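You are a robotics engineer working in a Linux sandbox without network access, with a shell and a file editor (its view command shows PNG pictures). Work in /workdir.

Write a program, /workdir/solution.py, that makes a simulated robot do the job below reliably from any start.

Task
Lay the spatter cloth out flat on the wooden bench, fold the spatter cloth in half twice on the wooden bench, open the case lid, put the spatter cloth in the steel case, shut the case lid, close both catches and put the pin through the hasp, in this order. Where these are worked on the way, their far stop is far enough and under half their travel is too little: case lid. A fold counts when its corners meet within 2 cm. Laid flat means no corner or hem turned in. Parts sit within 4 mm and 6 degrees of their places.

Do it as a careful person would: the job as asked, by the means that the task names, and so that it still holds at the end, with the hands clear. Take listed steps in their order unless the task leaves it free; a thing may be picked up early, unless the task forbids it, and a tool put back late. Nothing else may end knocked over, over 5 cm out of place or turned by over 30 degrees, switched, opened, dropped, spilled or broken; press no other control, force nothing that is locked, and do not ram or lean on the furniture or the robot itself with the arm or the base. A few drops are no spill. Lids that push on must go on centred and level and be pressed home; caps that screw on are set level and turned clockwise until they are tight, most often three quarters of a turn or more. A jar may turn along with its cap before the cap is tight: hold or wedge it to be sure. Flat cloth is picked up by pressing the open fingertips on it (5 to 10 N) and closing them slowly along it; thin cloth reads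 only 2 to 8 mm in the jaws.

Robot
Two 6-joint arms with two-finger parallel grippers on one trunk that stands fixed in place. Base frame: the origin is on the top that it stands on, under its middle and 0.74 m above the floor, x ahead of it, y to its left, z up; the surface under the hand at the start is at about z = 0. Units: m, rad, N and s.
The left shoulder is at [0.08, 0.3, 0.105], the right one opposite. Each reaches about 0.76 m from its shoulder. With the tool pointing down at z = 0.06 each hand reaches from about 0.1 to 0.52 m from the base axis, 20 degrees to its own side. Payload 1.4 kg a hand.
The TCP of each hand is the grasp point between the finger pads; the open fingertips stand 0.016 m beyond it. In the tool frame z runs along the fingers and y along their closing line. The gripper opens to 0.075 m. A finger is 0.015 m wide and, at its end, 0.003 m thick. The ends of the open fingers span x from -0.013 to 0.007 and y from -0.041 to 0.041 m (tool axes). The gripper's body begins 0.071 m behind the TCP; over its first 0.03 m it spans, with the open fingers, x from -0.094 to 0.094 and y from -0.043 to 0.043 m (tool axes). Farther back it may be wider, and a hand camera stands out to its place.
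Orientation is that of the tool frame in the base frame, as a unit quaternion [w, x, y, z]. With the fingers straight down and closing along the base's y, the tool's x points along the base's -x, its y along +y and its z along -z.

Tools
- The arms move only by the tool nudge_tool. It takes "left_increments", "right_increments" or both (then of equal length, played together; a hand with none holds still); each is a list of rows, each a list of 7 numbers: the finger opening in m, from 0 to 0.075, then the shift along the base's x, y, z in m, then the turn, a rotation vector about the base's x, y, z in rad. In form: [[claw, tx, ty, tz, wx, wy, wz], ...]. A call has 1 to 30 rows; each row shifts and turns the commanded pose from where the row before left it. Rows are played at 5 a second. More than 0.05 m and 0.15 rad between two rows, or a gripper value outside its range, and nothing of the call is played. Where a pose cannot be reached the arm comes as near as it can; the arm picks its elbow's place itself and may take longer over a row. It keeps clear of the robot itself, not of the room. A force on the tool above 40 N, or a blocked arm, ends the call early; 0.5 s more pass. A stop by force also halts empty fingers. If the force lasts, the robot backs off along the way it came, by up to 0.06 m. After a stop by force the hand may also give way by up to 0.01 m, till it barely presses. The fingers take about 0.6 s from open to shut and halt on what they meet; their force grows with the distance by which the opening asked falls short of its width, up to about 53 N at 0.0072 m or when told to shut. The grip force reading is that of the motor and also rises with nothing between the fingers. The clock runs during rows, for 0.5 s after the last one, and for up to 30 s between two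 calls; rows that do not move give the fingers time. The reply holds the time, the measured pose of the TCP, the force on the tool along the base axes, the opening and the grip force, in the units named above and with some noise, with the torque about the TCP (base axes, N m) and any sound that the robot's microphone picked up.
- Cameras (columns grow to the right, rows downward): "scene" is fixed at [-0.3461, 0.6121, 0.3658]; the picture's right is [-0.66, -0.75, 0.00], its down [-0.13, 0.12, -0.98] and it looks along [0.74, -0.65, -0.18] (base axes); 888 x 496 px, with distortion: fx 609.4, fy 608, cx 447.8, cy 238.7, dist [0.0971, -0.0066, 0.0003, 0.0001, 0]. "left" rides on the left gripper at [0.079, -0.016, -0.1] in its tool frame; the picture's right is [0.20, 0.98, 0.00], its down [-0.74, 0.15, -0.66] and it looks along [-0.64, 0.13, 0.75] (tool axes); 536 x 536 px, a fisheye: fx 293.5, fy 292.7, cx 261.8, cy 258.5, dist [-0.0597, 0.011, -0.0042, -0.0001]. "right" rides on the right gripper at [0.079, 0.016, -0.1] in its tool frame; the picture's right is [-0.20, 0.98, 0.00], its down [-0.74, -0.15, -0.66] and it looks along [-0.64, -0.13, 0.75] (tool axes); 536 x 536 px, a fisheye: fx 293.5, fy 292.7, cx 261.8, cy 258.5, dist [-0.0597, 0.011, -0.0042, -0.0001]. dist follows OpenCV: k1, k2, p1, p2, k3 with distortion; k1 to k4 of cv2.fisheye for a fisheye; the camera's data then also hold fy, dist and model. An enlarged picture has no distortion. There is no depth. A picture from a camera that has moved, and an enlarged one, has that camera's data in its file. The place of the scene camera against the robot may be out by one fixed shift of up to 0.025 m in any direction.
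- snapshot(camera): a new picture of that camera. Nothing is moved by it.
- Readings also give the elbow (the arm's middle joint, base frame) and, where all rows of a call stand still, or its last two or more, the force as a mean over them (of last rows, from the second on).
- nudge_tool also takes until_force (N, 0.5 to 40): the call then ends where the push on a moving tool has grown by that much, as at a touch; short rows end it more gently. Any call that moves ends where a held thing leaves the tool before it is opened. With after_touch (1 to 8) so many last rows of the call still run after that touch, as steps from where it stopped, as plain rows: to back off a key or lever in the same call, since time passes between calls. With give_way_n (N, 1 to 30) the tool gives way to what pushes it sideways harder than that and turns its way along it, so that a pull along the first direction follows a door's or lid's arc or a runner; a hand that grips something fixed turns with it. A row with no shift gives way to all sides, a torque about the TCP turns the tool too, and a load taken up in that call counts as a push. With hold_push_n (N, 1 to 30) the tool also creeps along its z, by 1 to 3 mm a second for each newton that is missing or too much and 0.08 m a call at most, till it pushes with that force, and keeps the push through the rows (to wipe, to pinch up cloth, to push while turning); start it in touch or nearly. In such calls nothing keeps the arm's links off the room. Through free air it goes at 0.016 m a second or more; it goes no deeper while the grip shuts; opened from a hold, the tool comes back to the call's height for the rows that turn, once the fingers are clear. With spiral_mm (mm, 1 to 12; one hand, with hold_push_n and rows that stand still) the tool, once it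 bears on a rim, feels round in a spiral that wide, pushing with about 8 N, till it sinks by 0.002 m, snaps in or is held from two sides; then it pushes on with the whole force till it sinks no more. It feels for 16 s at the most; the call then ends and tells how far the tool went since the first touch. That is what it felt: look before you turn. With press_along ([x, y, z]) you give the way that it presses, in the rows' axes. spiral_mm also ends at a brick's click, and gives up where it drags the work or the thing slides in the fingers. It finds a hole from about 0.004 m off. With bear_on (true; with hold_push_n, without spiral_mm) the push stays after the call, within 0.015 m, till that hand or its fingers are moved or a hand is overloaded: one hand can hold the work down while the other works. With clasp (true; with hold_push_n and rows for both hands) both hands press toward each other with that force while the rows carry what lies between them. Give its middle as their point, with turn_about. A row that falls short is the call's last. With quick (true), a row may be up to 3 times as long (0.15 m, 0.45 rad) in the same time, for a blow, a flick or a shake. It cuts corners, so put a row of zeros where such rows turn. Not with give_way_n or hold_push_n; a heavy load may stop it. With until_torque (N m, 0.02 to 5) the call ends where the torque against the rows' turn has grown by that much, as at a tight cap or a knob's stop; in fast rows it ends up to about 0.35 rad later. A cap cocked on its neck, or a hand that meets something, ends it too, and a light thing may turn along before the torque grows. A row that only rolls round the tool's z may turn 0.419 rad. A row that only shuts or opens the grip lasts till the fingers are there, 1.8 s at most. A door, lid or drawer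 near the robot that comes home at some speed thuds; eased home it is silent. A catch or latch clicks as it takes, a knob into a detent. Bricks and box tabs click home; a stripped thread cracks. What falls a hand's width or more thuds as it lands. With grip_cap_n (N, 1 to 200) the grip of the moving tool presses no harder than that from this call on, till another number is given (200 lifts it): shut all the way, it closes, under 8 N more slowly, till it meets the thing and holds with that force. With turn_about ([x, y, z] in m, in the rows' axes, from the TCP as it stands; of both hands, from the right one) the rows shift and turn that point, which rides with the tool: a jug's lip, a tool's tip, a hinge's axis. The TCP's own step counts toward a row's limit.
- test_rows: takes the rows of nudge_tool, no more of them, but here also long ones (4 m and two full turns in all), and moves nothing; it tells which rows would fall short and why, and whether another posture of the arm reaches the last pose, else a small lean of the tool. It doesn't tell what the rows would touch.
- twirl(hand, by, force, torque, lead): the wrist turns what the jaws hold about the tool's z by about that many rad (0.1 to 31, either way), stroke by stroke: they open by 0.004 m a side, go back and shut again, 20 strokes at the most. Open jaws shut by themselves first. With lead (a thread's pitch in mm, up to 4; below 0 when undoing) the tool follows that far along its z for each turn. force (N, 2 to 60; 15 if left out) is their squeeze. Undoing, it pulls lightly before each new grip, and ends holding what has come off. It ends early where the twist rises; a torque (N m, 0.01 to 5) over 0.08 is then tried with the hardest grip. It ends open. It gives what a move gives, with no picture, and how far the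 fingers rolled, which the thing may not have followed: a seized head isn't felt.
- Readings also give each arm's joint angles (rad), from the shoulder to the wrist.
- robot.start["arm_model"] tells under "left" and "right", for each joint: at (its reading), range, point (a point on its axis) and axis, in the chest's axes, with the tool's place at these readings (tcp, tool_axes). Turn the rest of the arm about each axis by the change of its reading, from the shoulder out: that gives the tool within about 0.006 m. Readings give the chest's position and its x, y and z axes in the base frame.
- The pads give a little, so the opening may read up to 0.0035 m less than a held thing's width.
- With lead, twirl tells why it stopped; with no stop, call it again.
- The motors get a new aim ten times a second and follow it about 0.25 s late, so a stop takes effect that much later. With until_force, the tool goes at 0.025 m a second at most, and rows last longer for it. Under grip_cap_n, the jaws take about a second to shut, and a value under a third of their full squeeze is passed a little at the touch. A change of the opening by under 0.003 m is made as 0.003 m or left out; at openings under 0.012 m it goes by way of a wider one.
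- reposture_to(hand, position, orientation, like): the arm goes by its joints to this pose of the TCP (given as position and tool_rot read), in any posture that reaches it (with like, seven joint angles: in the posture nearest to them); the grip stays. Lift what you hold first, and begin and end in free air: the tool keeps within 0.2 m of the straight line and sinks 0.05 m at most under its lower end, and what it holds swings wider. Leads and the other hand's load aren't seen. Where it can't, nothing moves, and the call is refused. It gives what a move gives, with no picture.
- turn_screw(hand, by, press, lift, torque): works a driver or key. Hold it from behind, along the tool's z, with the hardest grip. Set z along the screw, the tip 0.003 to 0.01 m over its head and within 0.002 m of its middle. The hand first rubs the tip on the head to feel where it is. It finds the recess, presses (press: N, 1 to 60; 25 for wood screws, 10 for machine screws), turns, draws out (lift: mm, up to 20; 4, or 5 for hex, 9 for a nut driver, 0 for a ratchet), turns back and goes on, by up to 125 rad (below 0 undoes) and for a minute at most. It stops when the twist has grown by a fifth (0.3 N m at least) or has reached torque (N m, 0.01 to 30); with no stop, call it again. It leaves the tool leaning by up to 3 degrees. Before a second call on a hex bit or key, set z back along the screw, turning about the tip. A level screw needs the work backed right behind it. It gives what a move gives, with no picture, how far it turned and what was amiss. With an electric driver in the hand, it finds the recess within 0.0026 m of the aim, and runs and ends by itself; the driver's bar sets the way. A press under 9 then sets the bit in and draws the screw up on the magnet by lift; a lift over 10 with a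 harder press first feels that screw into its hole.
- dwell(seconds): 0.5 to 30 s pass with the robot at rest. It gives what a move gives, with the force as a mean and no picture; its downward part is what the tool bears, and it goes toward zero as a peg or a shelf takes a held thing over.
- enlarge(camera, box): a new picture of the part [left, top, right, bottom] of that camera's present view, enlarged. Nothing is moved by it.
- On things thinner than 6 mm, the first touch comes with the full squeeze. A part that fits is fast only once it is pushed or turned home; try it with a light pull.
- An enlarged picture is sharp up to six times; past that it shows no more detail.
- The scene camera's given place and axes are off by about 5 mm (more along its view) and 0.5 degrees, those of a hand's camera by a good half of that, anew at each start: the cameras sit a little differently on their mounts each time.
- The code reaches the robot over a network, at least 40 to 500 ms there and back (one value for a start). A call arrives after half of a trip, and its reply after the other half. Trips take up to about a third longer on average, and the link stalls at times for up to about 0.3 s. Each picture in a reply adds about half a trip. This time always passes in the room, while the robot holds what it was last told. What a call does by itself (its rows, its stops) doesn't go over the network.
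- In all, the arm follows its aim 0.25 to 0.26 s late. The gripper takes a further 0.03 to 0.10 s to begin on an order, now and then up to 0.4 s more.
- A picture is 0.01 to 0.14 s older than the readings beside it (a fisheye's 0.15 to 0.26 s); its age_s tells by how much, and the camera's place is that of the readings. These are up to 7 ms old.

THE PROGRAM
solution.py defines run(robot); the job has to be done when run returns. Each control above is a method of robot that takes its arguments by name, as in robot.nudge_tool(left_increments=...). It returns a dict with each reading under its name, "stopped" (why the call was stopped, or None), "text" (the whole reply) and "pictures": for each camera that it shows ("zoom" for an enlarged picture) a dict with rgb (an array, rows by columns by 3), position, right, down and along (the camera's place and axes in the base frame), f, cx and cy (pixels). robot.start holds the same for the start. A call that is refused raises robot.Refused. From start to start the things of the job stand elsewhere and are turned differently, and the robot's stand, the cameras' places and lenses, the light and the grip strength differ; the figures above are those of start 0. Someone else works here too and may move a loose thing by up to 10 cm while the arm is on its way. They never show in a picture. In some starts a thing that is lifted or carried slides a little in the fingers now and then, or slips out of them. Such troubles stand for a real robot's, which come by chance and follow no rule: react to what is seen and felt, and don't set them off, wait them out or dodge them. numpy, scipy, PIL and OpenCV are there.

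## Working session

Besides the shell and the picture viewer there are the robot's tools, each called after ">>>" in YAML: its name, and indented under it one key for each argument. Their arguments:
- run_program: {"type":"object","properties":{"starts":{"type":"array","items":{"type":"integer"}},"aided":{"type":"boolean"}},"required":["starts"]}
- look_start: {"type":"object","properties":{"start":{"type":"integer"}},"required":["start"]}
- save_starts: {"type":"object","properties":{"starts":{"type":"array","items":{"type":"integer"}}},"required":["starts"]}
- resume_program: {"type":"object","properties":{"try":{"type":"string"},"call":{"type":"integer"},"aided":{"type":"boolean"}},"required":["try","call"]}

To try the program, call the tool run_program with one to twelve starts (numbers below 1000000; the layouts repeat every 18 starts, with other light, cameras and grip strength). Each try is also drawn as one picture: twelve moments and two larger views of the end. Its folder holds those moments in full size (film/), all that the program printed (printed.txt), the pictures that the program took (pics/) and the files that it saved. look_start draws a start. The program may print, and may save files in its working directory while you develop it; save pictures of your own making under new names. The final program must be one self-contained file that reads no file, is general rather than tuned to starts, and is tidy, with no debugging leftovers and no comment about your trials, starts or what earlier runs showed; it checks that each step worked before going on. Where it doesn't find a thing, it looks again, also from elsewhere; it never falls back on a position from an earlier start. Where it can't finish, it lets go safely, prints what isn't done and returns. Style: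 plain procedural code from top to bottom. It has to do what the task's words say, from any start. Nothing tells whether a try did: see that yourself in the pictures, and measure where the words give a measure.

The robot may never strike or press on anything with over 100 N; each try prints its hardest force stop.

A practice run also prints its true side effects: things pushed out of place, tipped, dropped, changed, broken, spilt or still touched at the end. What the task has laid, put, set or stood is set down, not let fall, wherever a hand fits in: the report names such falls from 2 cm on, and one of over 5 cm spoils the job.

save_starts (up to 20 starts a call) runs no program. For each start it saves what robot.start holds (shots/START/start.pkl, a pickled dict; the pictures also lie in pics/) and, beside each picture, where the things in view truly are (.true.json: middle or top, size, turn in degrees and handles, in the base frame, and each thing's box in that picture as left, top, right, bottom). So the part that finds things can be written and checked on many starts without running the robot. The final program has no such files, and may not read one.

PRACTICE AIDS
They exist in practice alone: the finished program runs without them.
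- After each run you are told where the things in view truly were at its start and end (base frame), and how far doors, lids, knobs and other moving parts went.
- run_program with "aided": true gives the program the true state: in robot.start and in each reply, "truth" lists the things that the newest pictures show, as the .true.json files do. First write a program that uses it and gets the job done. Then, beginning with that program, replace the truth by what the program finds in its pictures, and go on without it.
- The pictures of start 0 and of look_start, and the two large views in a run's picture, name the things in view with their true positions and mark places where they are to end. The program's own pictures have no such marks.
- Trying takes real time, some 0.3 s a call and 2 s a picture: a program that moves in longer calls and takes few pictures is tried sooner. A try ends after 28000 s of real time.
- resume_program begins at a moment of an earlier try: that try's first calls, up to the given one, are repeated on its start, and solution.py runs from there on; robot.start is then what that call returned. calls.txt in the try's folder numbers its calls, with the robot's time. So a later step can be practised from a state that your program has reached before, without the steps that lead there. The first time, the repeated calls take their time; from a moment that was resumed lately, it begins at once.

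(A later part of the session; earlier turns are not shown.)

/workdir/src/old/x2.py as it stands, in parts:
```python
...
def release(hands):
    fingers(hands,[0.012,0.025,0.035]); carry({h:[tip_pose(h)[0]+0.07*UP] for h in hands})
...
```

View /workdir/dev/a.png

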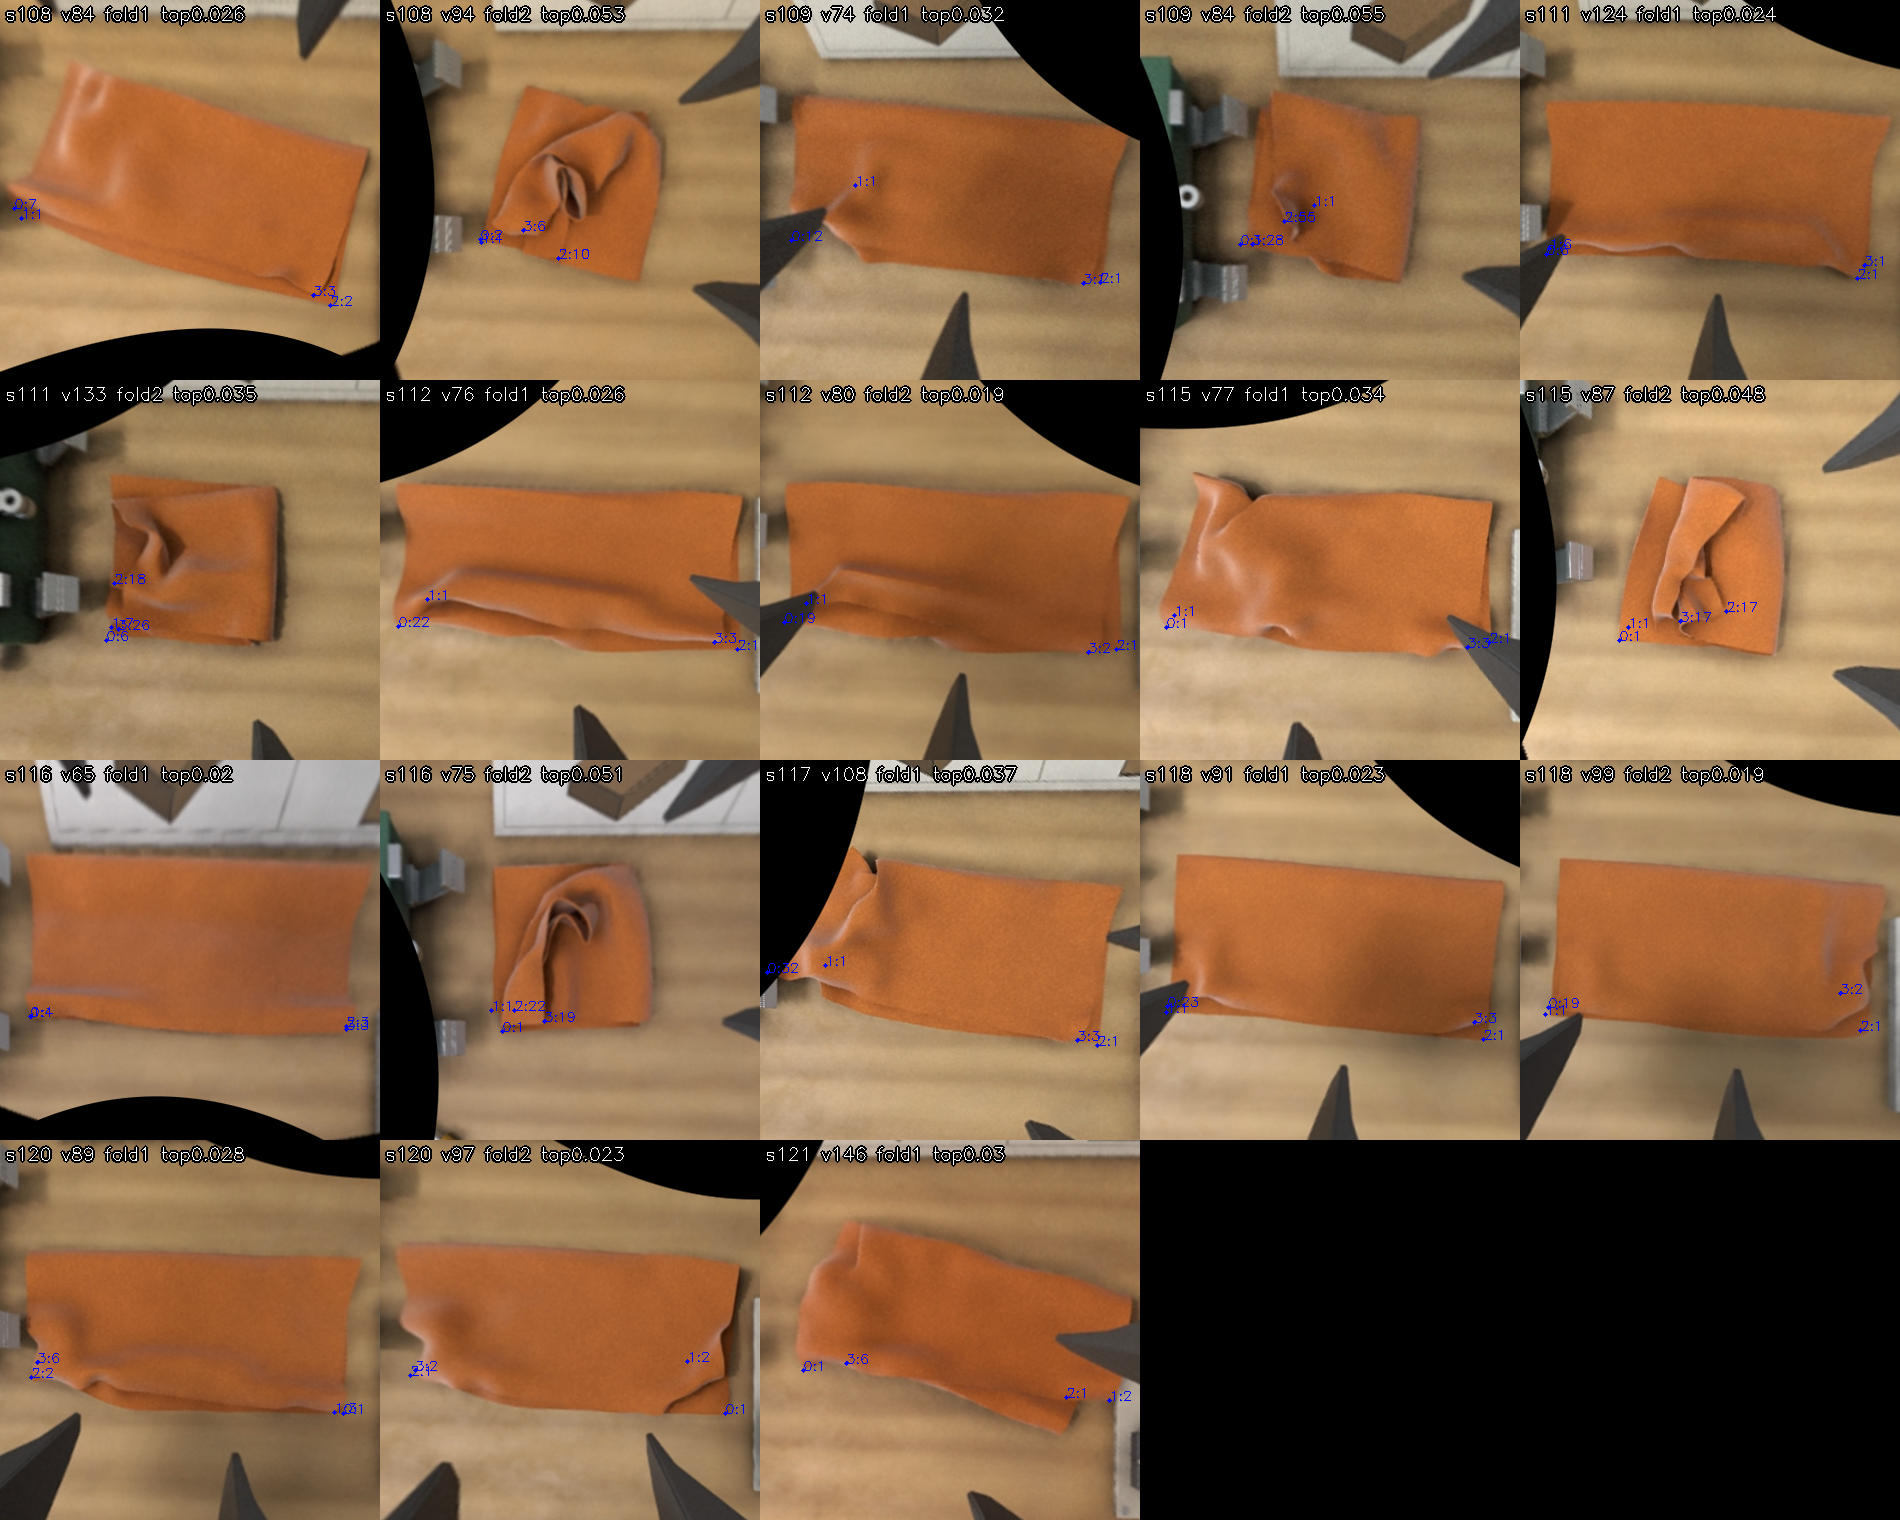

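```bash
cd /workdir; cat dev/v25.py; awk '/STATE fold1/{f=1} f{print} /STATE fold2/{exit}' runs/028_start116/log.txt | cut -c1-210 | sed 's/ w=[0-9]*//; s/fold_twice\///' | head -70
```

```text
exec(open('/workdir/dev/al2.py').read()); use('b_calib','c_move','d_hold','e_see')
# v25 RUN WHERE cols starts : raw hand views with a caller WHERE, true corners marked
run=int(sys.argv[1]); ims=[]; cols=int(sys.argv[3]); W=int(1900/cols)
for s in map(int,sys.argv[4:]):
    V=load(run,s); k=0
    for i,v in enumerate(V):
        if 'hand' in v and set(sys.argv[2].split(','))&set(v['where']) and k<int(os.environ.get('N',6)):
            k+=1; im=bgr(v); t=v['truth'].get('spatter cloth')
            if t: dots(im,v,in_room(*(np.array(t['own_corners'])-[*CS[s%18],0]).T),(255,0,0),2)
            if v.get('model')=='fisheye': im=im[0:400,70:470]
            im=cv2.resize(im,(W,W),interpolation=cv2.INTER_CUBIC); cv2.putText(im,f"s{s} {i} {v.get('hand','')[:1]} {v['where'][-1][:6]} {1000*v.get('grip',0):.1f}",(3,20),0,.55,(0,255,255),2); ims.append(im)
    ims+=[np.zeros((W,W,3),np.uint8)]*(-len(ims)%cols)
mont(ims,cols,'/workdir/dev/a.png',1.0)
[232 t=396] STATE fold1 0.49 0.02 [[-0.043,-0.177,0.004],[-0.041,-0.177,0.001],[-0.052,-0.477,0.003],[-0.055,-0.477,0.003]] pairs mm [4.0,3.0,300.0,300.0,300.0,300.0]
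[232 t=396] folded? [0.3152,0.1555] 0.9365
[232 t=396] folded? [0.3152,0.1555] 0.9365
[232 t=396] take_edge 0.0005362 [0.0054,0.0897,-0.996]
[233 t=402]     take_edge/hover/travel r 23 tip [0.0146,-0.4672,0.0666] F [-0.1,0.5,1.8] w 0.05 0 
[234 t=402]   view 66 right fold_second/take_edge [[-0.043,-0.177,0.004],[-0.041,-0.177,0.001],[-0.052,-0.477,0.003],[-0.055,-0.477,0.003]] 0.49 0.02
[235 t=404]     take_edge/pinch/bear_down r 3 tip [0.0107,-0.4672,0.0116] F [0.4,1.6,1.0] w 0.05 0.1 
[236 t=404]     take_edge/pinch/bear_down/settle r 1 tip [0.0099,-0.4676,0.0097] F [0.3,0.2,1.0] w 0.05 0.1 
[237 t=405]     take_edge/pinch/bear_down/shift r 1 tip [0.0086,-0.468,0.0017] F [0.3,0.7,7.2] w 0.05 0 
[238 t=407]     fold_second/take_edge/pinch/bear_down r 5 tip [0.0086,-0.468,0.0017] F [0.3,0.4,7.7] w 0.05 0 
[239 t=407]   view 67 right fold_second/take_edge/pinch [[-0.043,-0.177,0.004],[-0.041,-0.177,0.001],[-0.052,-0.477,0.003],[-0.055,-0.477,0.003]] 0.49 0.02
[240 t=417]     fold_second/take_edge/pinch r 13 tip [0.0126,-0.4679,0.0097] F [0.7,-0.5,8.9] w 0.0038 22.6 
[241 t=418]     take_edge/pinch/ease/shift r 1 tip [0.0036,-0.4648,0.023] F [0.0,-0.1,-1.8] w 0.0027 17.8 
[242 t=419]     take_edge/pinch/ease/settle r 1 tip [0.0142,-0.4674,0.0207] F [-2.4,0.6,-0.4] w 0.0027 18.3 
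[243 t=419]   view 68 right fold_second/take_edge/pinch [[-0.063,-0.203,0.001],[-0.043,-0.193,0.001],[-0.037,-0.495,0.017],[-0.021,-0.497,0.029]] 0.45 0.042
[243 t=419] pinched right 0.0027
[243 t=419] carry right room 0.4574 clear 0.04924 jump 0.03536 z [0.04,0.11,-0.99] y [0.04,0.99,0.11]
[244 t=421]     fold_second/draw/carry r 6 tip [0.0141,-0.417,0.0487] F [0.1,-1.5,-1.3] w 0.0027 17.6 
[245 t=422]     fold_second/draw/settle r 1 tip [0.0145,-0.4114,0.0579] F [-0.1,0.9,-1.4] w 0.0027 17.1 
[246 t=422]   view 69 right run/fold_second [[-0.063,-0.203,0.001],[-0.043,-0.193,0.001],[-0.039,-0.43,0.068],[-0.012,-0.448,0.079]] 0.39 0.082
[246 t=422] left behind 0.2432 1
[246 t=422] carry right room 0.2811 clear 0.07258 jump 0.02855 z [0.04,0.1,-0.99] y [0.04,0.99,0.11]
[247 t=425]     fold_second/draw/carry r 13 tip [0.0206,-0.2831,0.0924] F [-1.4,-1.7,-0.4] w 0.0027 17.7 
[248 t=426]     fold_second/draw/settle r 1 tip [0.0252,-0.2811,0.0879] F [0.1,-0.3,1.4] w 0.0027 17.6 
[249 t=426]   view 70 right run/fold_second [[-0.063,-0.203,0.001],[-0.043,-0.193,0.001],[-0.026,-0.31,0.083],[-0.001,-0.318,0.109]] 0.25 0.113
[250 t=429]     fold_second/look_over/travel l 10 tip [0.0387,-0.121,0.1568] F [-0.9,1.3,-0.8] w 0.075 0 
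[251 t=429]   view 71 left fold_second/look_over [[-0.063,-0.203,0.001],[-0.043,-0.193,0.001],[-0.026,-0.31,0.083],[-0.001,-0.318,0.109]] 0.25 0.112
[251 t=429] left end 0.000603 0.06 [-0.0631,-0.2007,0.001] c0:2
[252 t=432]     fold_second/park/travel l 10 tip [-0.0538,0.1701,0.1722] F [0.9,-0.1,1.2] w 0.075 0 
[252 t=432] carry right room 0.356 clear 0.06176 jump 0.02307 z [0.03,0.1,-0.99] y [-0.02,0.99,0.1]
[253 t=434]     fold_second/draw/carry r 7 tip [0.0105,-0.2346,0.0298] F [1.4,-0.4,0.7] w 0.0027 17.7 
[254 t=435]     fold_second/draw/settle r 1 tip [0.0089,-0.2311,0.0291] F [0.0,-0.6,0.3] w 0.0027 18.1 
[255 t=435]   view 72 right run/fold_second [[-0.065,-0.201,0.001],[-0.046,-0.19,0.001],[-0.045,-0.248,0.041],[-0.019,-0.269,0.047]] 0.24 0.054
[256 t=442]     fold_second/fingers r 4 tip [0.0097,-0.2307,0.0282] F [0.4,-0.4,0.4] w 0.075 0 
[257 t=443]     fold_second/shift r 5 tip [0.0046,-0.234,0.0896] F [0.1,1.7,0.1] w 0.075 0 
[258 t=444]     survey/park/travel l 1 tip [-0.0531,0.1761,0.1728] F [0.1,-0.9,1.6] w 0.075 0 
[259 t=448]     survey/look_over/travel r 17 tip [-0.0125,-0.3808,0.1852] F [-0.1,0.6,1.5] w 0.075 0 
[260 t=448]   view 73 right survey/look_over [[-0.066,-0.201,0.001],[-0.046,-0.191,0.001],[-0.048,-0.212,0.022],[-0.057,-0.239,0.019]] 0.25 0.051
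[261 t=451]     survey/look_over/travel r 7 tip [-0.0278,-0.2745,0.1843] F [-0.9,-0.1,-1.2] w 0.075 0 
[262 t=451]   view 74 right survey/look_over [[-0.066,-0.201,0.001],[-0.046,-0.191,0.001],[-0.048,-0.212,0.022],[-0.057,-0.239,0.019]] 0.25 0.051
[263 t=454]     survey/look_over/travel r 7 tip [-0.0316,-0.3279,0.1684] F [0.8,0.2,0.9] w 0.075 0 
[264 t=454]   view 75 right survey/look_over [[-0.066,-0.201,0.001],[-0.046,-0.191,0.001],[-0.048,-0.212,0.022],[-0.057,-0.239,0.019]] 0.25 0.051
[264 t=454] STATE fold2 0.25 0.051 [[-0.066,-0.201,0.001],[-0.046,-0.191,0.001],[-0.048,-0.212,0.022],[-0.057,-0.239,0.019]] pairs mm [22.0,29.0,43.0,30.0,30.0,52.0]
```

```bash
cd /workdir; ls src/old; ls runs | sed 's/_start.*//' | uniq -c | tr '\n' ' '
```

```text
d_hold.py
e_see.py
e_see_x10.py
f_flat.py
f_flat_x10.py
s026
x1.py
x2.py
x3.py
x4.py
x5.py
x6.py
x7.py
      1 002       1 003       1 004       3 005       3 007      12 008       6 009       5 010       4 011       4 012       7 013       1 014       8 015      12 016      12 017      12 018       1 019      12 020      12 021       1 022       1 023       1 024       1 025       1 026      12 027      12 028 
```

```bash
cd /workdir; N=7 python3 dev/v25.py 28 fold_second 7 116 108 111 115
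```

```text
(no output)
```

View /workdir/dev/a.png

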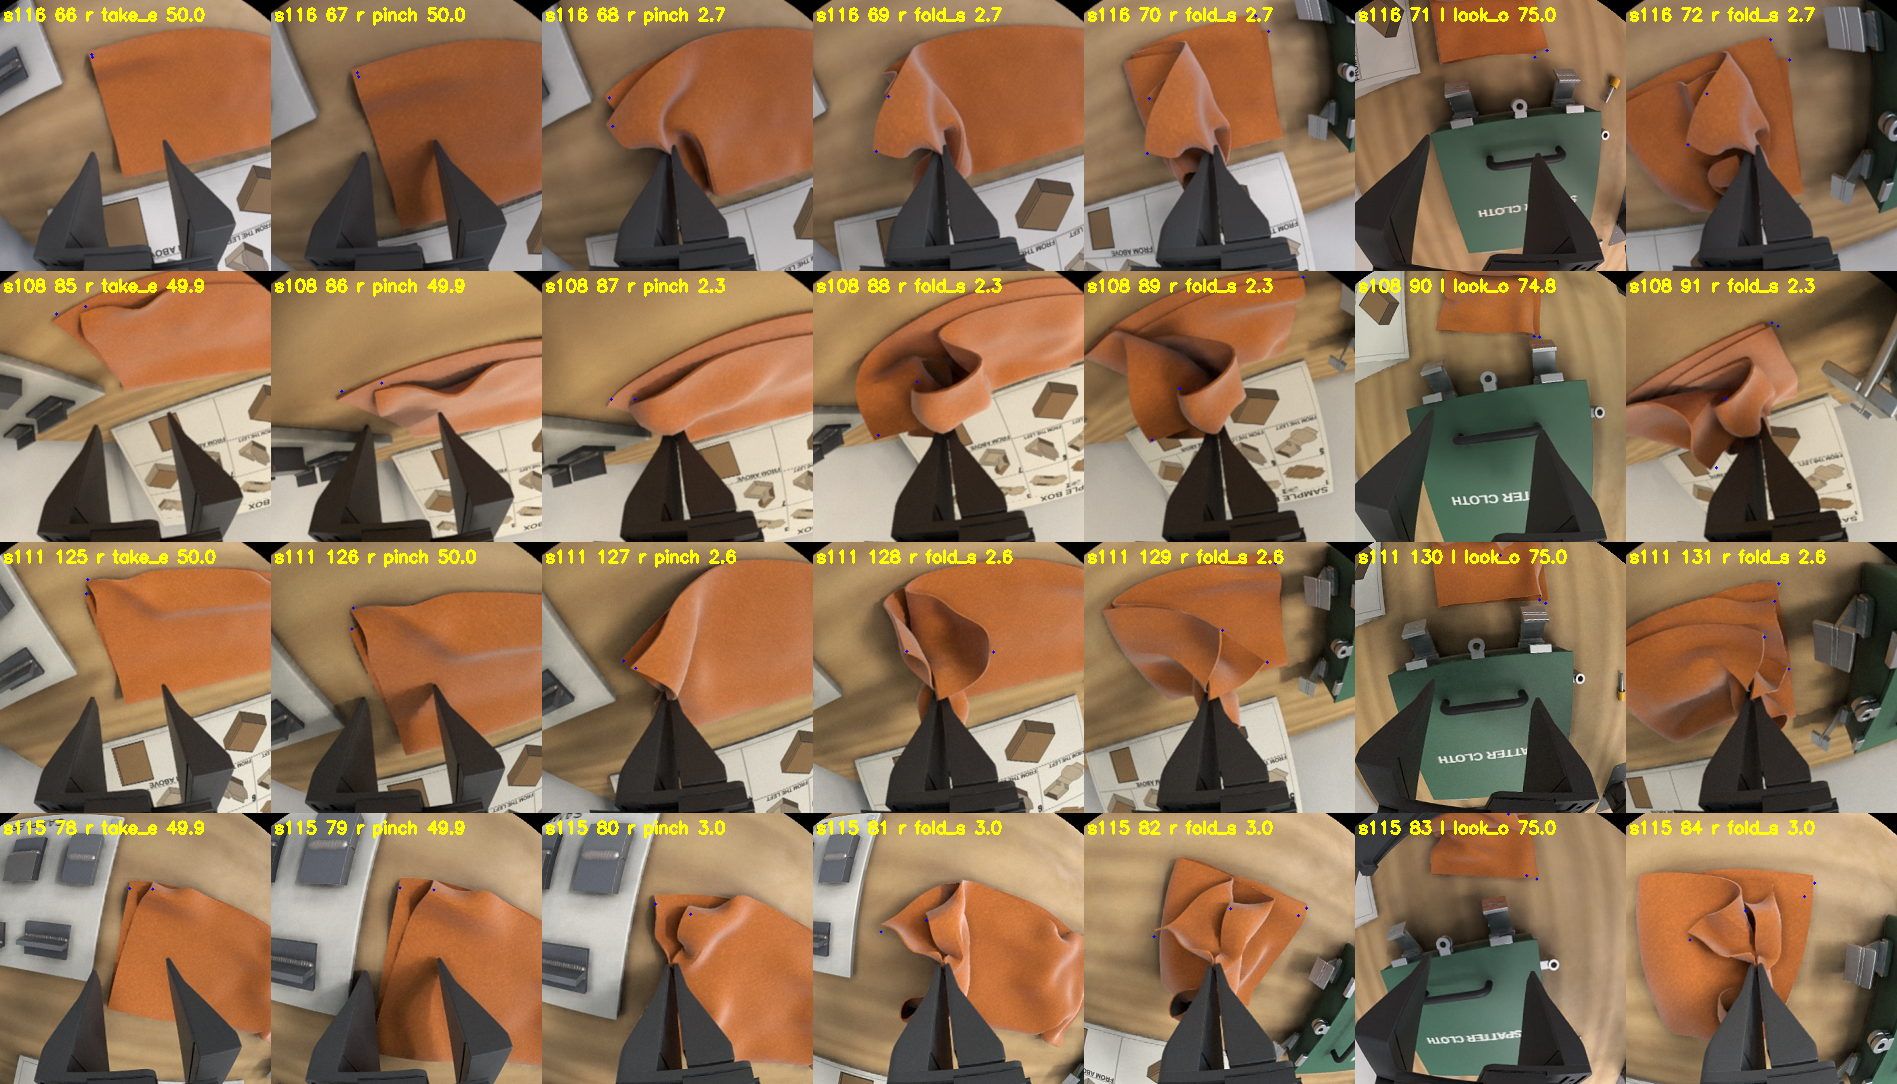

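```bash
cd /workdir
cp -r src src_028; mv src_028 src/old/s028 2>/dev/null; rm -rf src/old/s028/old
for s in 108 109 110 111 112 115 116 117 118 120 121; do echo -n "$s: "; grep -E "\] (pinched|LAY|SWAP|STATE fold|span)" runs/028_start$s/log.txt | awk '{ if($4=="pinched") printf "%s%.1f ", substr($5,1,1), $6*1000; else if($4=="span") sp=$5; else printf "%s(%.3f) | ", ($4=="STATE"?$5:$4), sp}'; echo; done; tail -12 runs/028_start125/log.txt | cut -c1-160; which gcc cc clang g++
```

```text
108: l2.3 r2.3 LAY(0.000) | l2.6 r2.0 fold1(0.263) | r2.3 fold2(0.263) | r0.9 r2.0 
109: l2.6 r2.6 LAY(0.000) | l2.0 r1.7 fold1(0.266) | r2.3 fold2(0.266) | r2.0 
110: l5.3 l1.4 r2.3 LAY(0.000) | l2.3 r2.3 SWAP(0.265) | l2.8 r1.6 LAY(0.267) | l3.0 r1.8 LAY(0.270) | l2.5 r2.3 LAY(0.258) | 
111: l2.0 r2.4 LAY(0.000) | l2.6 r2.6 SWAP(0.268) | l0.0 r2.6 l2.4 r2.0 LAY(0.266) | l2.4 r2.2 fold1(0.266) | r2.6 fold2(0.266) | r2.0 
112: l2.3 r2.3 LAY(0.000) | l0.8 r2.2 fold1(0.269) | fold2(0.269) | fold2(0.269) | fold2(0.269) | l3.8 r1.6 LAY(0.269) | l2.3 r1.8 LAY(0.268) | 
115: l2.5 r2.5 LAY(0.000) | l2.3 r2.5 fold1(0.267) | r3.0 fold2(0.267) | r3.0 
116: l2.3 r2.3 LAY(0.000) | l2.3 r2.3 fold1(0.267) | r2.7 fold2(0.267) | 
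117: r0.0 r5.6 l2.2 r0.0 l2.2 r0.0 l2.6 r2.6 LAY(0.000) | l2.2 r1.9 fold1(0.270) | l2.6 r1.9 fold1(0.258) | l4.4 r2.6 LAY(0.258) | l3.3 r2.2 SWAP(0.133) | 
118: l2.5 r2.3 LAY(0.000) | l2.5 r2.3 fold1(0.269) | r1.8 fold2(0.269) | fold2(0.269) | fold2(0.269) | r2.1 fold2(0.269) | l4.7 r1.7 LAY(0.269) | l2.3 r2.7 LAY(0.265) | l2.6 r2.3 LAY(0.265) | 
120: l2.0 r2.2 LAY(0.000) | l2.2 r2.5 LAY(0.271) | l2.2 r2.2 fold1(0.267) | r2.0 fold2(0.267) | fold2(0.267) | fold2(0.267) | r1.7 fold2(0.267) | l2.2 r0.0 l2.0 r2.8 LAY(0.267) | l2.2 r3.1 LAY(0.271) | 
121: r4.7 l2.5 r0.0 l4.3 r2.2 LAY(0.000) | l2.2 r2.5 LAY(0.217) | l1.8 r2.5 SWAP(0.270) | l2.2 r2.5 LAY(0.267) | l2.5 r2.2 fold1(0.268) | l3.6 r0.0 l3.2 r2.5 fold1(0.266) | 
    r = func(a, **kwargs)
    result = _quantile(arr,
                       quantiles=q,
    ...<2 lines>...
                       out=out,
                       weights=wgt)
    slices_having_nans = np.isnan(arr[-1, ...])
                                  ~~~^^^^^^^^^
IndexError: index -1 is out of bounds for axis 0 with size 0
which: no gcc in (/usr/local/sbin:/usr/local/bin:/usr/sbin:/usr/bin:/sbin:/bin)
which: no cc in (/usr/local/sbin:/usr/local/bin:/usr/sbin:/usr/bin:/sbin:/bin)
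which: no clang in (/usr/local/sbin:/usr/local/bin:/usr/sbin:/usr/bin:/sbin:/bin)
which: no g++ in (/usr/local/sbin:/usr/local/bin:/usr/sbin:/usr/bin:/sbin:/bin)
```

```bash
cd /workdir; cat src/h_case.py
```

```text
# ---------------------------------------------------------------- the lid and the catches

HINGE, HANDLE = np.array([0, 0.115, 0.05]), np.array([0, -0.065, 0.081])  # in the case's frame, when shut
LID_STOP = np.radians(102)
CATCH_PIVOT, CATCH_TAB = np.array([0, -0.118, 0.015]), np.array([0, -0.135, 0.0625])
CATCH_OPEN, CATCH_X = np.radians(50), (-0.07, 0.07)


def swung(points, pivot, angle):
    """Where points of the case lie in the room when turned by angles about an axis along the hinge."""
    return at_case(*np.moveaxis((turn(0, angle) @ (points - pivot)[..., None])[..., 0] + pivot, -1, 0))


def best_path(hand, options, grip, **room):
    """Of several (cost, fingertip places, tool axes), the one that leaves the arm the most room."""
    costs = []
    for cost, tips, R in options:
        q = joints_at(hand, np.r_[tips, tips - 0.045 * R[:, :, 2]], np.r_[R, R])
        costs.append(cost + np.nan_to_num(strain(hand, q, grip, **room) + 0.03 * (q[:, 4:] ** 2).sum(1), nan=1e6).max())
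    note("best_path", hand, min(costs), options[np.argmin(costs)][2][0][:, 2], options[np.argmin(costs)][2][0][:, 0])  # dev
    if min(costs) > 6:
        raise Failed("a place is out of reach")
    return options[np.argmin(costs)][1:]


def swing_lid(first, last):
    """Take the lid's handle with the left hand and swing it from one angle to another. True if the hand kept it."""
    angles, options = np.linspace(first, last, 30), []
    for x, lean, share in itertools.product((0, 0.02), np.arange(-0.4, 1.01, 0.1), (0.7, 0.6, 0.5)):
        R = turn(2, S.case[2]) @ turn(0, -share * angles) @ hand_axes(0, lean)
        options.append((5 * x + lean ** 2 + (0.7 - share) ** 2, swung(HANDLE + [x, 0, 0], HINGE, -angles) + 0.011 * R[:, :, 2], R))
    tips, R = best_path("left", options, 0.012, case=False)
    travel("left", joints_at("left", tips[0] - 0.045 * R[0, :, 2], R[0]), grip=0.032)
    look("left")  # dev
    go("left", tips[0] - 0.018 * R[0, :, 2], R[0], step=0.02)
    settle({"left": tips[0] - 0.018 * R[0, :, 2]}, 0.002)
    shift(["left"], 0.018 * R[0, :, 2], 0.01)
    settle({"left": tips[0]}, 0.003)
    fingers(["left"], [0] * 6, grip_cap_n=15)
    look("left")  # dev
    path = joints_at("left", tips, R)
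    kept = 0.004 < width("left") < 0.02 and not follow({"left": path[:26]}, 0.015) and not follow({"left": path[25:]}, 0.005)
    kept = kept and 0.004 < width("left") < 0.02
    note("lid", kept, tip_pose("left")[0] - tips[-1], D.truth["case lid"]["now"])  # dev
    scene()  # dev
    fingers(["left"], [0.02, 0.03, 0.03], grip_cap_n=200)
    shift(["left"], -0.045 * R[-1, :, 2], 0.02)
    return kept


def open_lid():
    for _ in range(3):
        if not locate_case("right"):
            break
        park("right")
        swing_lid(0, LID_STOP + 0.02)
        if lid_is_up():
            S.lid_open = True
            return
    raise Failed("the lid is not open")


def lid_is_up():
    """True if the green of the lid stands high behind the hinge."""
    S.lid_open, was_open = True, S.lid_open
    park("left")
    x, y = np.meshgrid(np.linspace(-0.08, 0.08, 5), np.linspace(-0.1, -0.03, 4))
    spots = swung(np.stack([x, y, 0 * x + 0.05], -1), HINGE, -LID_STOP)
    view = look_over("right", spots, distance=0.45, from_side=True)
    S.lid_open = was_open
    green = sample(view, greenness(view["rgb"]), spots)
    note("lid up?", np.mean(green > 0.1), D.truth["case lid"]["now"])  # dev
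    return np.mean(green > 0.1) > 0.6


def shut_lid():
    for _ in range(3):
        park("right")
        swing_lid(LID_STOP, -0.03)
        if not lid_is_up():
            S.lid_open = False
            if locate_case("right"):
                return
            break
    raise Failed("the lid is not shut")


def clicked():
    return "click" in S.reply["text"]


def push_catch(x):
    """Lift a catch's tab along its arc on the slanting side of the right hand's shut fingers. True if it clicks home."""
    angles, options, inward = np.linspace(CATCH_OPEN + 0.2, 0.1, 20), [], level(S.case[2] + np.pi / 2)
    tabs = swung(CATCH_TAB + [x, 0, 0], CATCH_PIVOT, angles)
    for slant, roll, bearing in itertools.product((0.7, 0.8, 0.9), np.arange(4) * np.pi / 2, (-0.2, 0, 0.2)):
        R = turn(2, heading(inward) + bearing) @ turn(1, -slant) @ turn(2, roll) @ DOWN
        face = unit(np.cross(R[:, 2], -level(S.case[2])))
        thick = np.interp(face @ R[:, 0], [-1, 0, 1], [0.016, 0.006, 0.008])
        options.append(((slant - 0.8) ** 2 + bearing ** 2, tabs + 0.011 * R[:, 2] - thick * face, np.array([R] * len(tabs))))
    tips, R = best_path("right", options, 0, case=False)
    ready = tips[0] - 0.04 * inward + 0.015 * UP
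    travel("right", joints_at("right", ready + 0.04 * UP, R[0]), grip=0, floor=0.02)
    go("right", ready, R[0], step=0.02)
    go("right", tips[0], R[0], step=0.015)
    settle({"right": tips[0]}, 0.002)
    stopped = follow({"right": joints_at("right", tips, R)}, 0.006)
    for _ in range(8):
        if clicked() or stopped or -(S.reply["right_force"] @ inward) > 15:
            break
        stopped = shift(["right"], 0.004 * inward)
    home = clicked()
    shift(["right"], -0.05 * R[0, :, 2] - 0.02 * inward)
    scene(); note("catch", home, [(k, t["now"]) for k, t in D.truth.items() if "catch" in k])  # dev
    return home or clicked()


def close_catches():
    for x in CATCH_X:
        if not (push_catch(x) or locate_case("right") and push_catch(x)):
            raise Failed("a catch did not click")


# ---------------------------------------------------------------- the pin

HASP = (0, -0.1265, 0.054)  # the top of its hole
PIN_RADIUS, PIN_REACH = 0.0075, 0.041  # of the head; from the head's middle to the point
PIN_SLANT = 0.55


def yellowness(view):
    red, yellow = tints(view)
    return np.where(red < 0.35, yellow, 0)


def pins_in(view):
    """The pins that a view shows lying on the bench: the middle of the head, the way to the point, and a score."""
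    found, (red, yellow) = [], tints(view)
    for part in blobs(yellowness(view) > 0.55, 12)[:8]:
        rim = on_plane(view, outline(part), PIN_RADIUS)
        head = on_plane(view, np.argwhere(part).mean(0)[::-1], PIN_RADIUS)
        if not 0.007 < size(rim - head).max() < 0.019:
            continue
        ways = level(np.radians(np.arange(0, 360, 1.0)))
        shank = head + ways[:, None] * np.arange(0.015, 0.038, 0.001)[:, None]
        aside = np.cross(UP, ways)[:, None]
        steel = [np.mean([sample(view, -yellow - red, shank + d * aside).mean(1) for d in ds], 0)
                 for ds in ((-0.0015, 0, 0.0015), (-0.0065,), (0.0065,))]
        score = steel[0] - np.maximum(steel[1], steel[2]).clip(0)
        best = np.argmax(score)
        near = (ways @ ways[best] > 0.96) * np.maximum(score - score[best] / 2, 0)
        note("pin?", in_bench(head), score[best], np.degrees(heading(ways[best])), size(rim - head).max())  # dev
        if score[best] > 0.12:
            found.append(SimpleNamespace(head=head, way=unit(near @ ways), score=score[best]))
    return sorted(found, key=lambda pin: -pin.score)


def close_up(hand, point, span):
    """An enlarged picture of so wide a part of the room about a point."""
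    view = dict(S.robot.start["pictures"][hand])
    view["eye"], view["axes"] = true_camera(hand, joints(hand), S.errors[hand])
    half = max(span / 2 / size(point - view["eye"]) * view["f"], 45)
    middle = np.clip(project(view, point), half, np.array(view["rgb"].shape[1::-1]) - 1 - half)
    return look(hand, [*(middle - half), *(middle + half)])


def find_pin():
    """Look for the pin where it was last, then all over the free bench."""
    places = [(0.15, 0.13, "left"), (0.17, -0.05, "left"), (0.3, -0.15, "right"), (0.3, -0.35, "right"), (0.3, 0.25, "left")]
    if S.pin is not None:
        places.insert(0, (*S.pin[:2], "left" if in_bench(S.pin)[1] > -0.16 else "right"))
    for x, y, hand in 2 * places:
        park(OTHER[hand])
        pins = [pin for pin in pins_in(look_over(hand, square([x, y, 0], 0.2), distance=0.3)) if in_bench(pin.head)[1] < FIXTURE_Y]
        if pins:
            pin = pin_seen(hand, pins[0]) or pins[0]
            S.pin = pin.head
            return pin
    raise Failed("the pin was not found")


def pin_seen(hand, pin):
    """The pin as an enlarged picture shows it, or None if it is no longer about there."""
    pins = [p for p in pins_in(close_up(hand, pin.head + 0.015 * pin.way, 0.14)) if size(p.head - pin.head) < 0.02]
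    t = D.truth["locking pin"]; note("pin", *((pins[0].head + 0.016 * pins[0].way - in_truth(t["centre"]), np.degrees(heading(pins[0].way)), t["yaw"]) if pins else ()))  # dev
    return pins[0] if pins else None


def clear_lane():
    """If the pin lies where the cloth is to be spread, take it by its shank and lay it beside the case."""
    for _ in range(3):
        pin = find_pin()
        if in_bench([pin.head, pin.head + PIN_REACH * pin.way])[:, 1].min() > LANE + CLOTH / 2 + 0.018:
            return
        point, across = (pin.head + 0.028 * pin.way) * [1, 1, 0], heading(pin.way) + np.pi / 2
        options = {hand: stance(hand, point, across, 0.025, other=False) for hand in SIDE}
        hand = min(SIDE, key=lambda h: options[h][1])
        note("clear", hand, options["left"][1], options["right"][1])  # dev
        park(OTHER[hand])
        hover(hand, point, options[hand][0], 0.025)
        if pinch({hand: point}, push=3):
            S.pin = at_bench(max(-0.19, out_from_robot(0.15)), -0.09)
            carry({hand: [point + 0.11 * UP, S.pin + 0.11 * UP, S.pin + 0.02 * UP]})
            draw({hand: S.pin}, away(), [(0, 0.006)], step=0.008)
        let_go([hand], 0.03)


def pin_poses(hand, points, R, grip):
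    """The cost of holding the pin's head at these points with these axes, and of coming down on them."""
    cost = 0
    for rise in (0, 0.05):
        q = joints_at(hand, points + 0.004 * R[..., 2] + rise * UP, R)
        cost = cost + strain(hand, q, grip, 0.01, other=False) + 0.02 * np.nan_to_num((q[..., 4:] ** 2).sum(-1))
    return cost


def slanting_grip(pin):
    """The right hand's axes for a grip in which the pin can be stood upright, and their cost."""
    R = hand_axes(heading(-pin.way), -PIN_SLANT)
    return R, pin_poses("right", pin.head, R, 0.035)


def easy_grip(pin):
    """Any hand and axes with which the pin can be picked up, and their cost."""
    skew, flip, lean = (a.ravel() for a in np.meshgrid(np.arange(-0.6, 0.61, 0.1), (0, np.pi), np.arange(-0.6, 0.61, 0.1)))
    R = hand_axes(heading(pin.way) + skew + flip, lean)
    costs = {hand: pin_poses(hand, pin.head, R, 0.035) + 6 * skew ** 2 + lean ** 2 for hand in SIDE}
    hand = min(SIDE, key=lambda h: costs[h].min())
    return hand, R[np.argmin(costs[hand])], costs[hand].min()


def lay_pin(hand, head, way):
    """Lay the held pin on the free bench, turned for the slanting grip. Returns where."""
    x, y, yaw = (a.ravel() for a in np.meshgrid(np.arange(-0.12, 0.05, 0.03), (-0.22, -0.25, -0.28), np.arange(0, 6.3, 0.15)))
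    pins = SimpleNamespace(head=at_bench(x, y, PIN_RADIUS), way=level(yaw))
    R = turn(2, yaw) @ np.array([way, [0, 1, 0] * np.sign(way[:1]) * -1, np.cross(way, [0, 1, 0]) * -np.sign(way[0])])
    cost = pin_poses(hand, pins.head, R, 0.035) + 5 * size(pins.head - at_bench(-0.04, -0.25)) ** 2
    cost += sum(slanting_grip(SimpleNamespace(head=pins.head, way=level(yaw + off)))[1] for off in (-0.2, 0, 0.2))
    k = np.argmin(np.nan_to_num(cost, nan=1e9))
    note("lay_pin", hand, in_bench(pins.head[k]), yaw[k], cost[k], R[k][:, 2])  # dev
    aim = pins.head[k] - R[k] @ head
    travel(hand, joints_at(hand, aim + 0.06 * UP, R[k]), floor=0.03)
    go(hand, aim + 0.015 * UP, R[k], step=0.015)
    settle({hand: aim + 0.012 * UP})
    shift([hand], -0.012 * UP, 0.006)
    settle({hand: aim}, 0.0015)
    fingers([hand], [0.014, 0.018, 0.024, 0.035])
    shift([hand], 0.07 * UP, 0.02)
    return pins.head[k]


def take_pin(hand, pin, R):
    """Grip the pin by its head. Returns the head's place and the way to the point in tool axes, or None."""
    travel(hand, joints_at(hand, pin.head + 0.05 * UP, R), grip=0.035, floor=0.03)
    seen = pin_seen(hand, pin)
    if seen is None or seen.way @ pin.way < 0.9:
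        return None
    R = turn(2, wrap(heading(seen.way) - heading(pin.way))) @ R
    aim = seen.head + 0.004 * R[:, 2] - 0.002 * seen.way
    go(hand, aim + 0.02 * UP, R, step=0.02)
    settle({hand: aim + 0.018 * UP}, 0.001)
    shift([hand], -0.016 * UP, 0.008)
    settle({hand: aim + 0.001 * UP}, 0.0015)
    tip, R = tip_pose(hand)
    fingers([hand], [0.026, 0.02, 0.014, 0.008, 0, 0, 0])
    look(hand)  # dev
    shift([hand], 0.07 * UP, 0.015)
    if holds_pin(hand):
        return (seen.head - tip) @ R * [1, 0, 1], unit(seen.way @ R * [1, 0, 1])
    fingers([hand], [0.035] * 2)
    return None


def holds_pin(hand):
    return 0.009 < width(hand) < 0.018


def upright(way):
    """Tool axes, all round, with which a pin held that way points straight down."""
    yaws = np.radians(np.arange(0, 360, 10))
    return turn(2, yaws) @ spin(unit(np.cross(way, -UP) + [0, 1e-9, 0]) * np.arccos(-way[2]))


def insert_pin(hand, head, way):
    """Stand the pin over the hasp and lower it through. True if it went all the way in."""
    R = upright(way)
    hole = at_case(*HASP)
    tips = hole + 0.011 * UP - R @ head
    q = joints_at(hand, tips, R)
    centres, radii = body(hand, q, 0.03)
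    close = radii + 0.008 - box_distance(to_frame(S.case, centres), [-0.112, -0.14, 0], [0.112, 0.12, 0.065])
    cost = sum(strain(hand, joints_at(hand, tips + rise * UP, R), 0.03, 0.01, case=False, other=False) for rise in (0, 0.05))
    cost += np.nan_to_num(2000 * (np.maximum(close[:, 6:], 0) ** 2).sum(1) + 0.05 * (q[:, 4:] ** 2).sum(1), nan=1e6)
    tip, R = tips[np.argmin(cost)], R[np.argmin(cost)]
    note("insert", hand, cost.min(), R[:, 2], R[:, 0])  # dev
    travel(hand, joints_at(hand, tip + 0.075 * UP, R))
    go(hand, tip + 0.04 * UP, R, step=0.015)
    settle({hand: tip + 0.036 * UP})
    if not holds_pin(hand):
        return False
    close_up(hand, hole + 0.015 * UP, 0.09)  # dev
    for _ in range(2):  # dev
        look_over(OTHER[hand], [hole + 0.005 * UP, hole + 0.02 * UP], LOG[-2:-1] if _ else (), 0.25, True); close_up(OTHER[hand], hole + 0.015 * UP, 0.09)  # dev
    note("pin truth", in_truth(D.truth["locking pin"]["centre"]) - hole, D.truth["locking pin"].get("tilt"), D.truth["steel case"]["centre"])  # dev
    shift([hand], -0.04 * UP, 0.004, until_force=5)
    if tip_pose(hand)[0][2] > tip[2] + 0.012:
        fingers([hand], [0] * 3, hold_push_n=8, press_along=[0, 0, -1], spiral_mm=5)
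    note("pin depth", tip_pose(hand)[0] - tip)  # dev
    if tip_pose(hand)[0][2] > tip[2] + 0.008:
        shift([hand], 0.05 * UP, 0.01)
        return False
    fingers([hand], [0.018, 0.03, 0.03])
    shift([hand], -0.06 * R[:, 2], 0.02)
    return True


def pin_sits():
    """True if a view from the side shows the pin's head on the hasp."""
    head = at_case(*HASP) + 0.009 * UP
    park("left")
    look_over("right", [head], distance=0.22, from_side=True)
    view = close_up("right", head, 0.09)
    for part in blobs(yellowness(view) > 0.55, 200)[:3]:
        miss = size(np.cross(rays(view, np.argwhere(part).mean(0)[::-1]), head - view["eye"]))
        note("pin sits", miss, in_truth(D.truth["locking pin"]["centre"]) - at_case(*HASP), D.truth["locking pin"].get("tilt"))  # dev
        if miss < 0.006:
            return True
    return False


def pin_the_hasp():
    for _ in range(8):
        pin = find_pin()
        hand, (R, cost) = "right", slanting_grip(pin)
        slanting = cost < 1
        if slanting:
            locate_case(hand)
        else:
            hand, R, cost = easy_grip(pin)
        note("pin grip", hand, slanting, cost, in_bench(pin.head))  # dev
        park(OTHER[hand])
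        held = take_pin(hand, pin, R)
        if held and slanting and insert_pin(hand, *held):
            if pin_sits():
                return
        elif held and holds_pin(hand):
            S.pin = lay_pin(hand, *held)
    raise Failed("the pin is not through the hasp")
```

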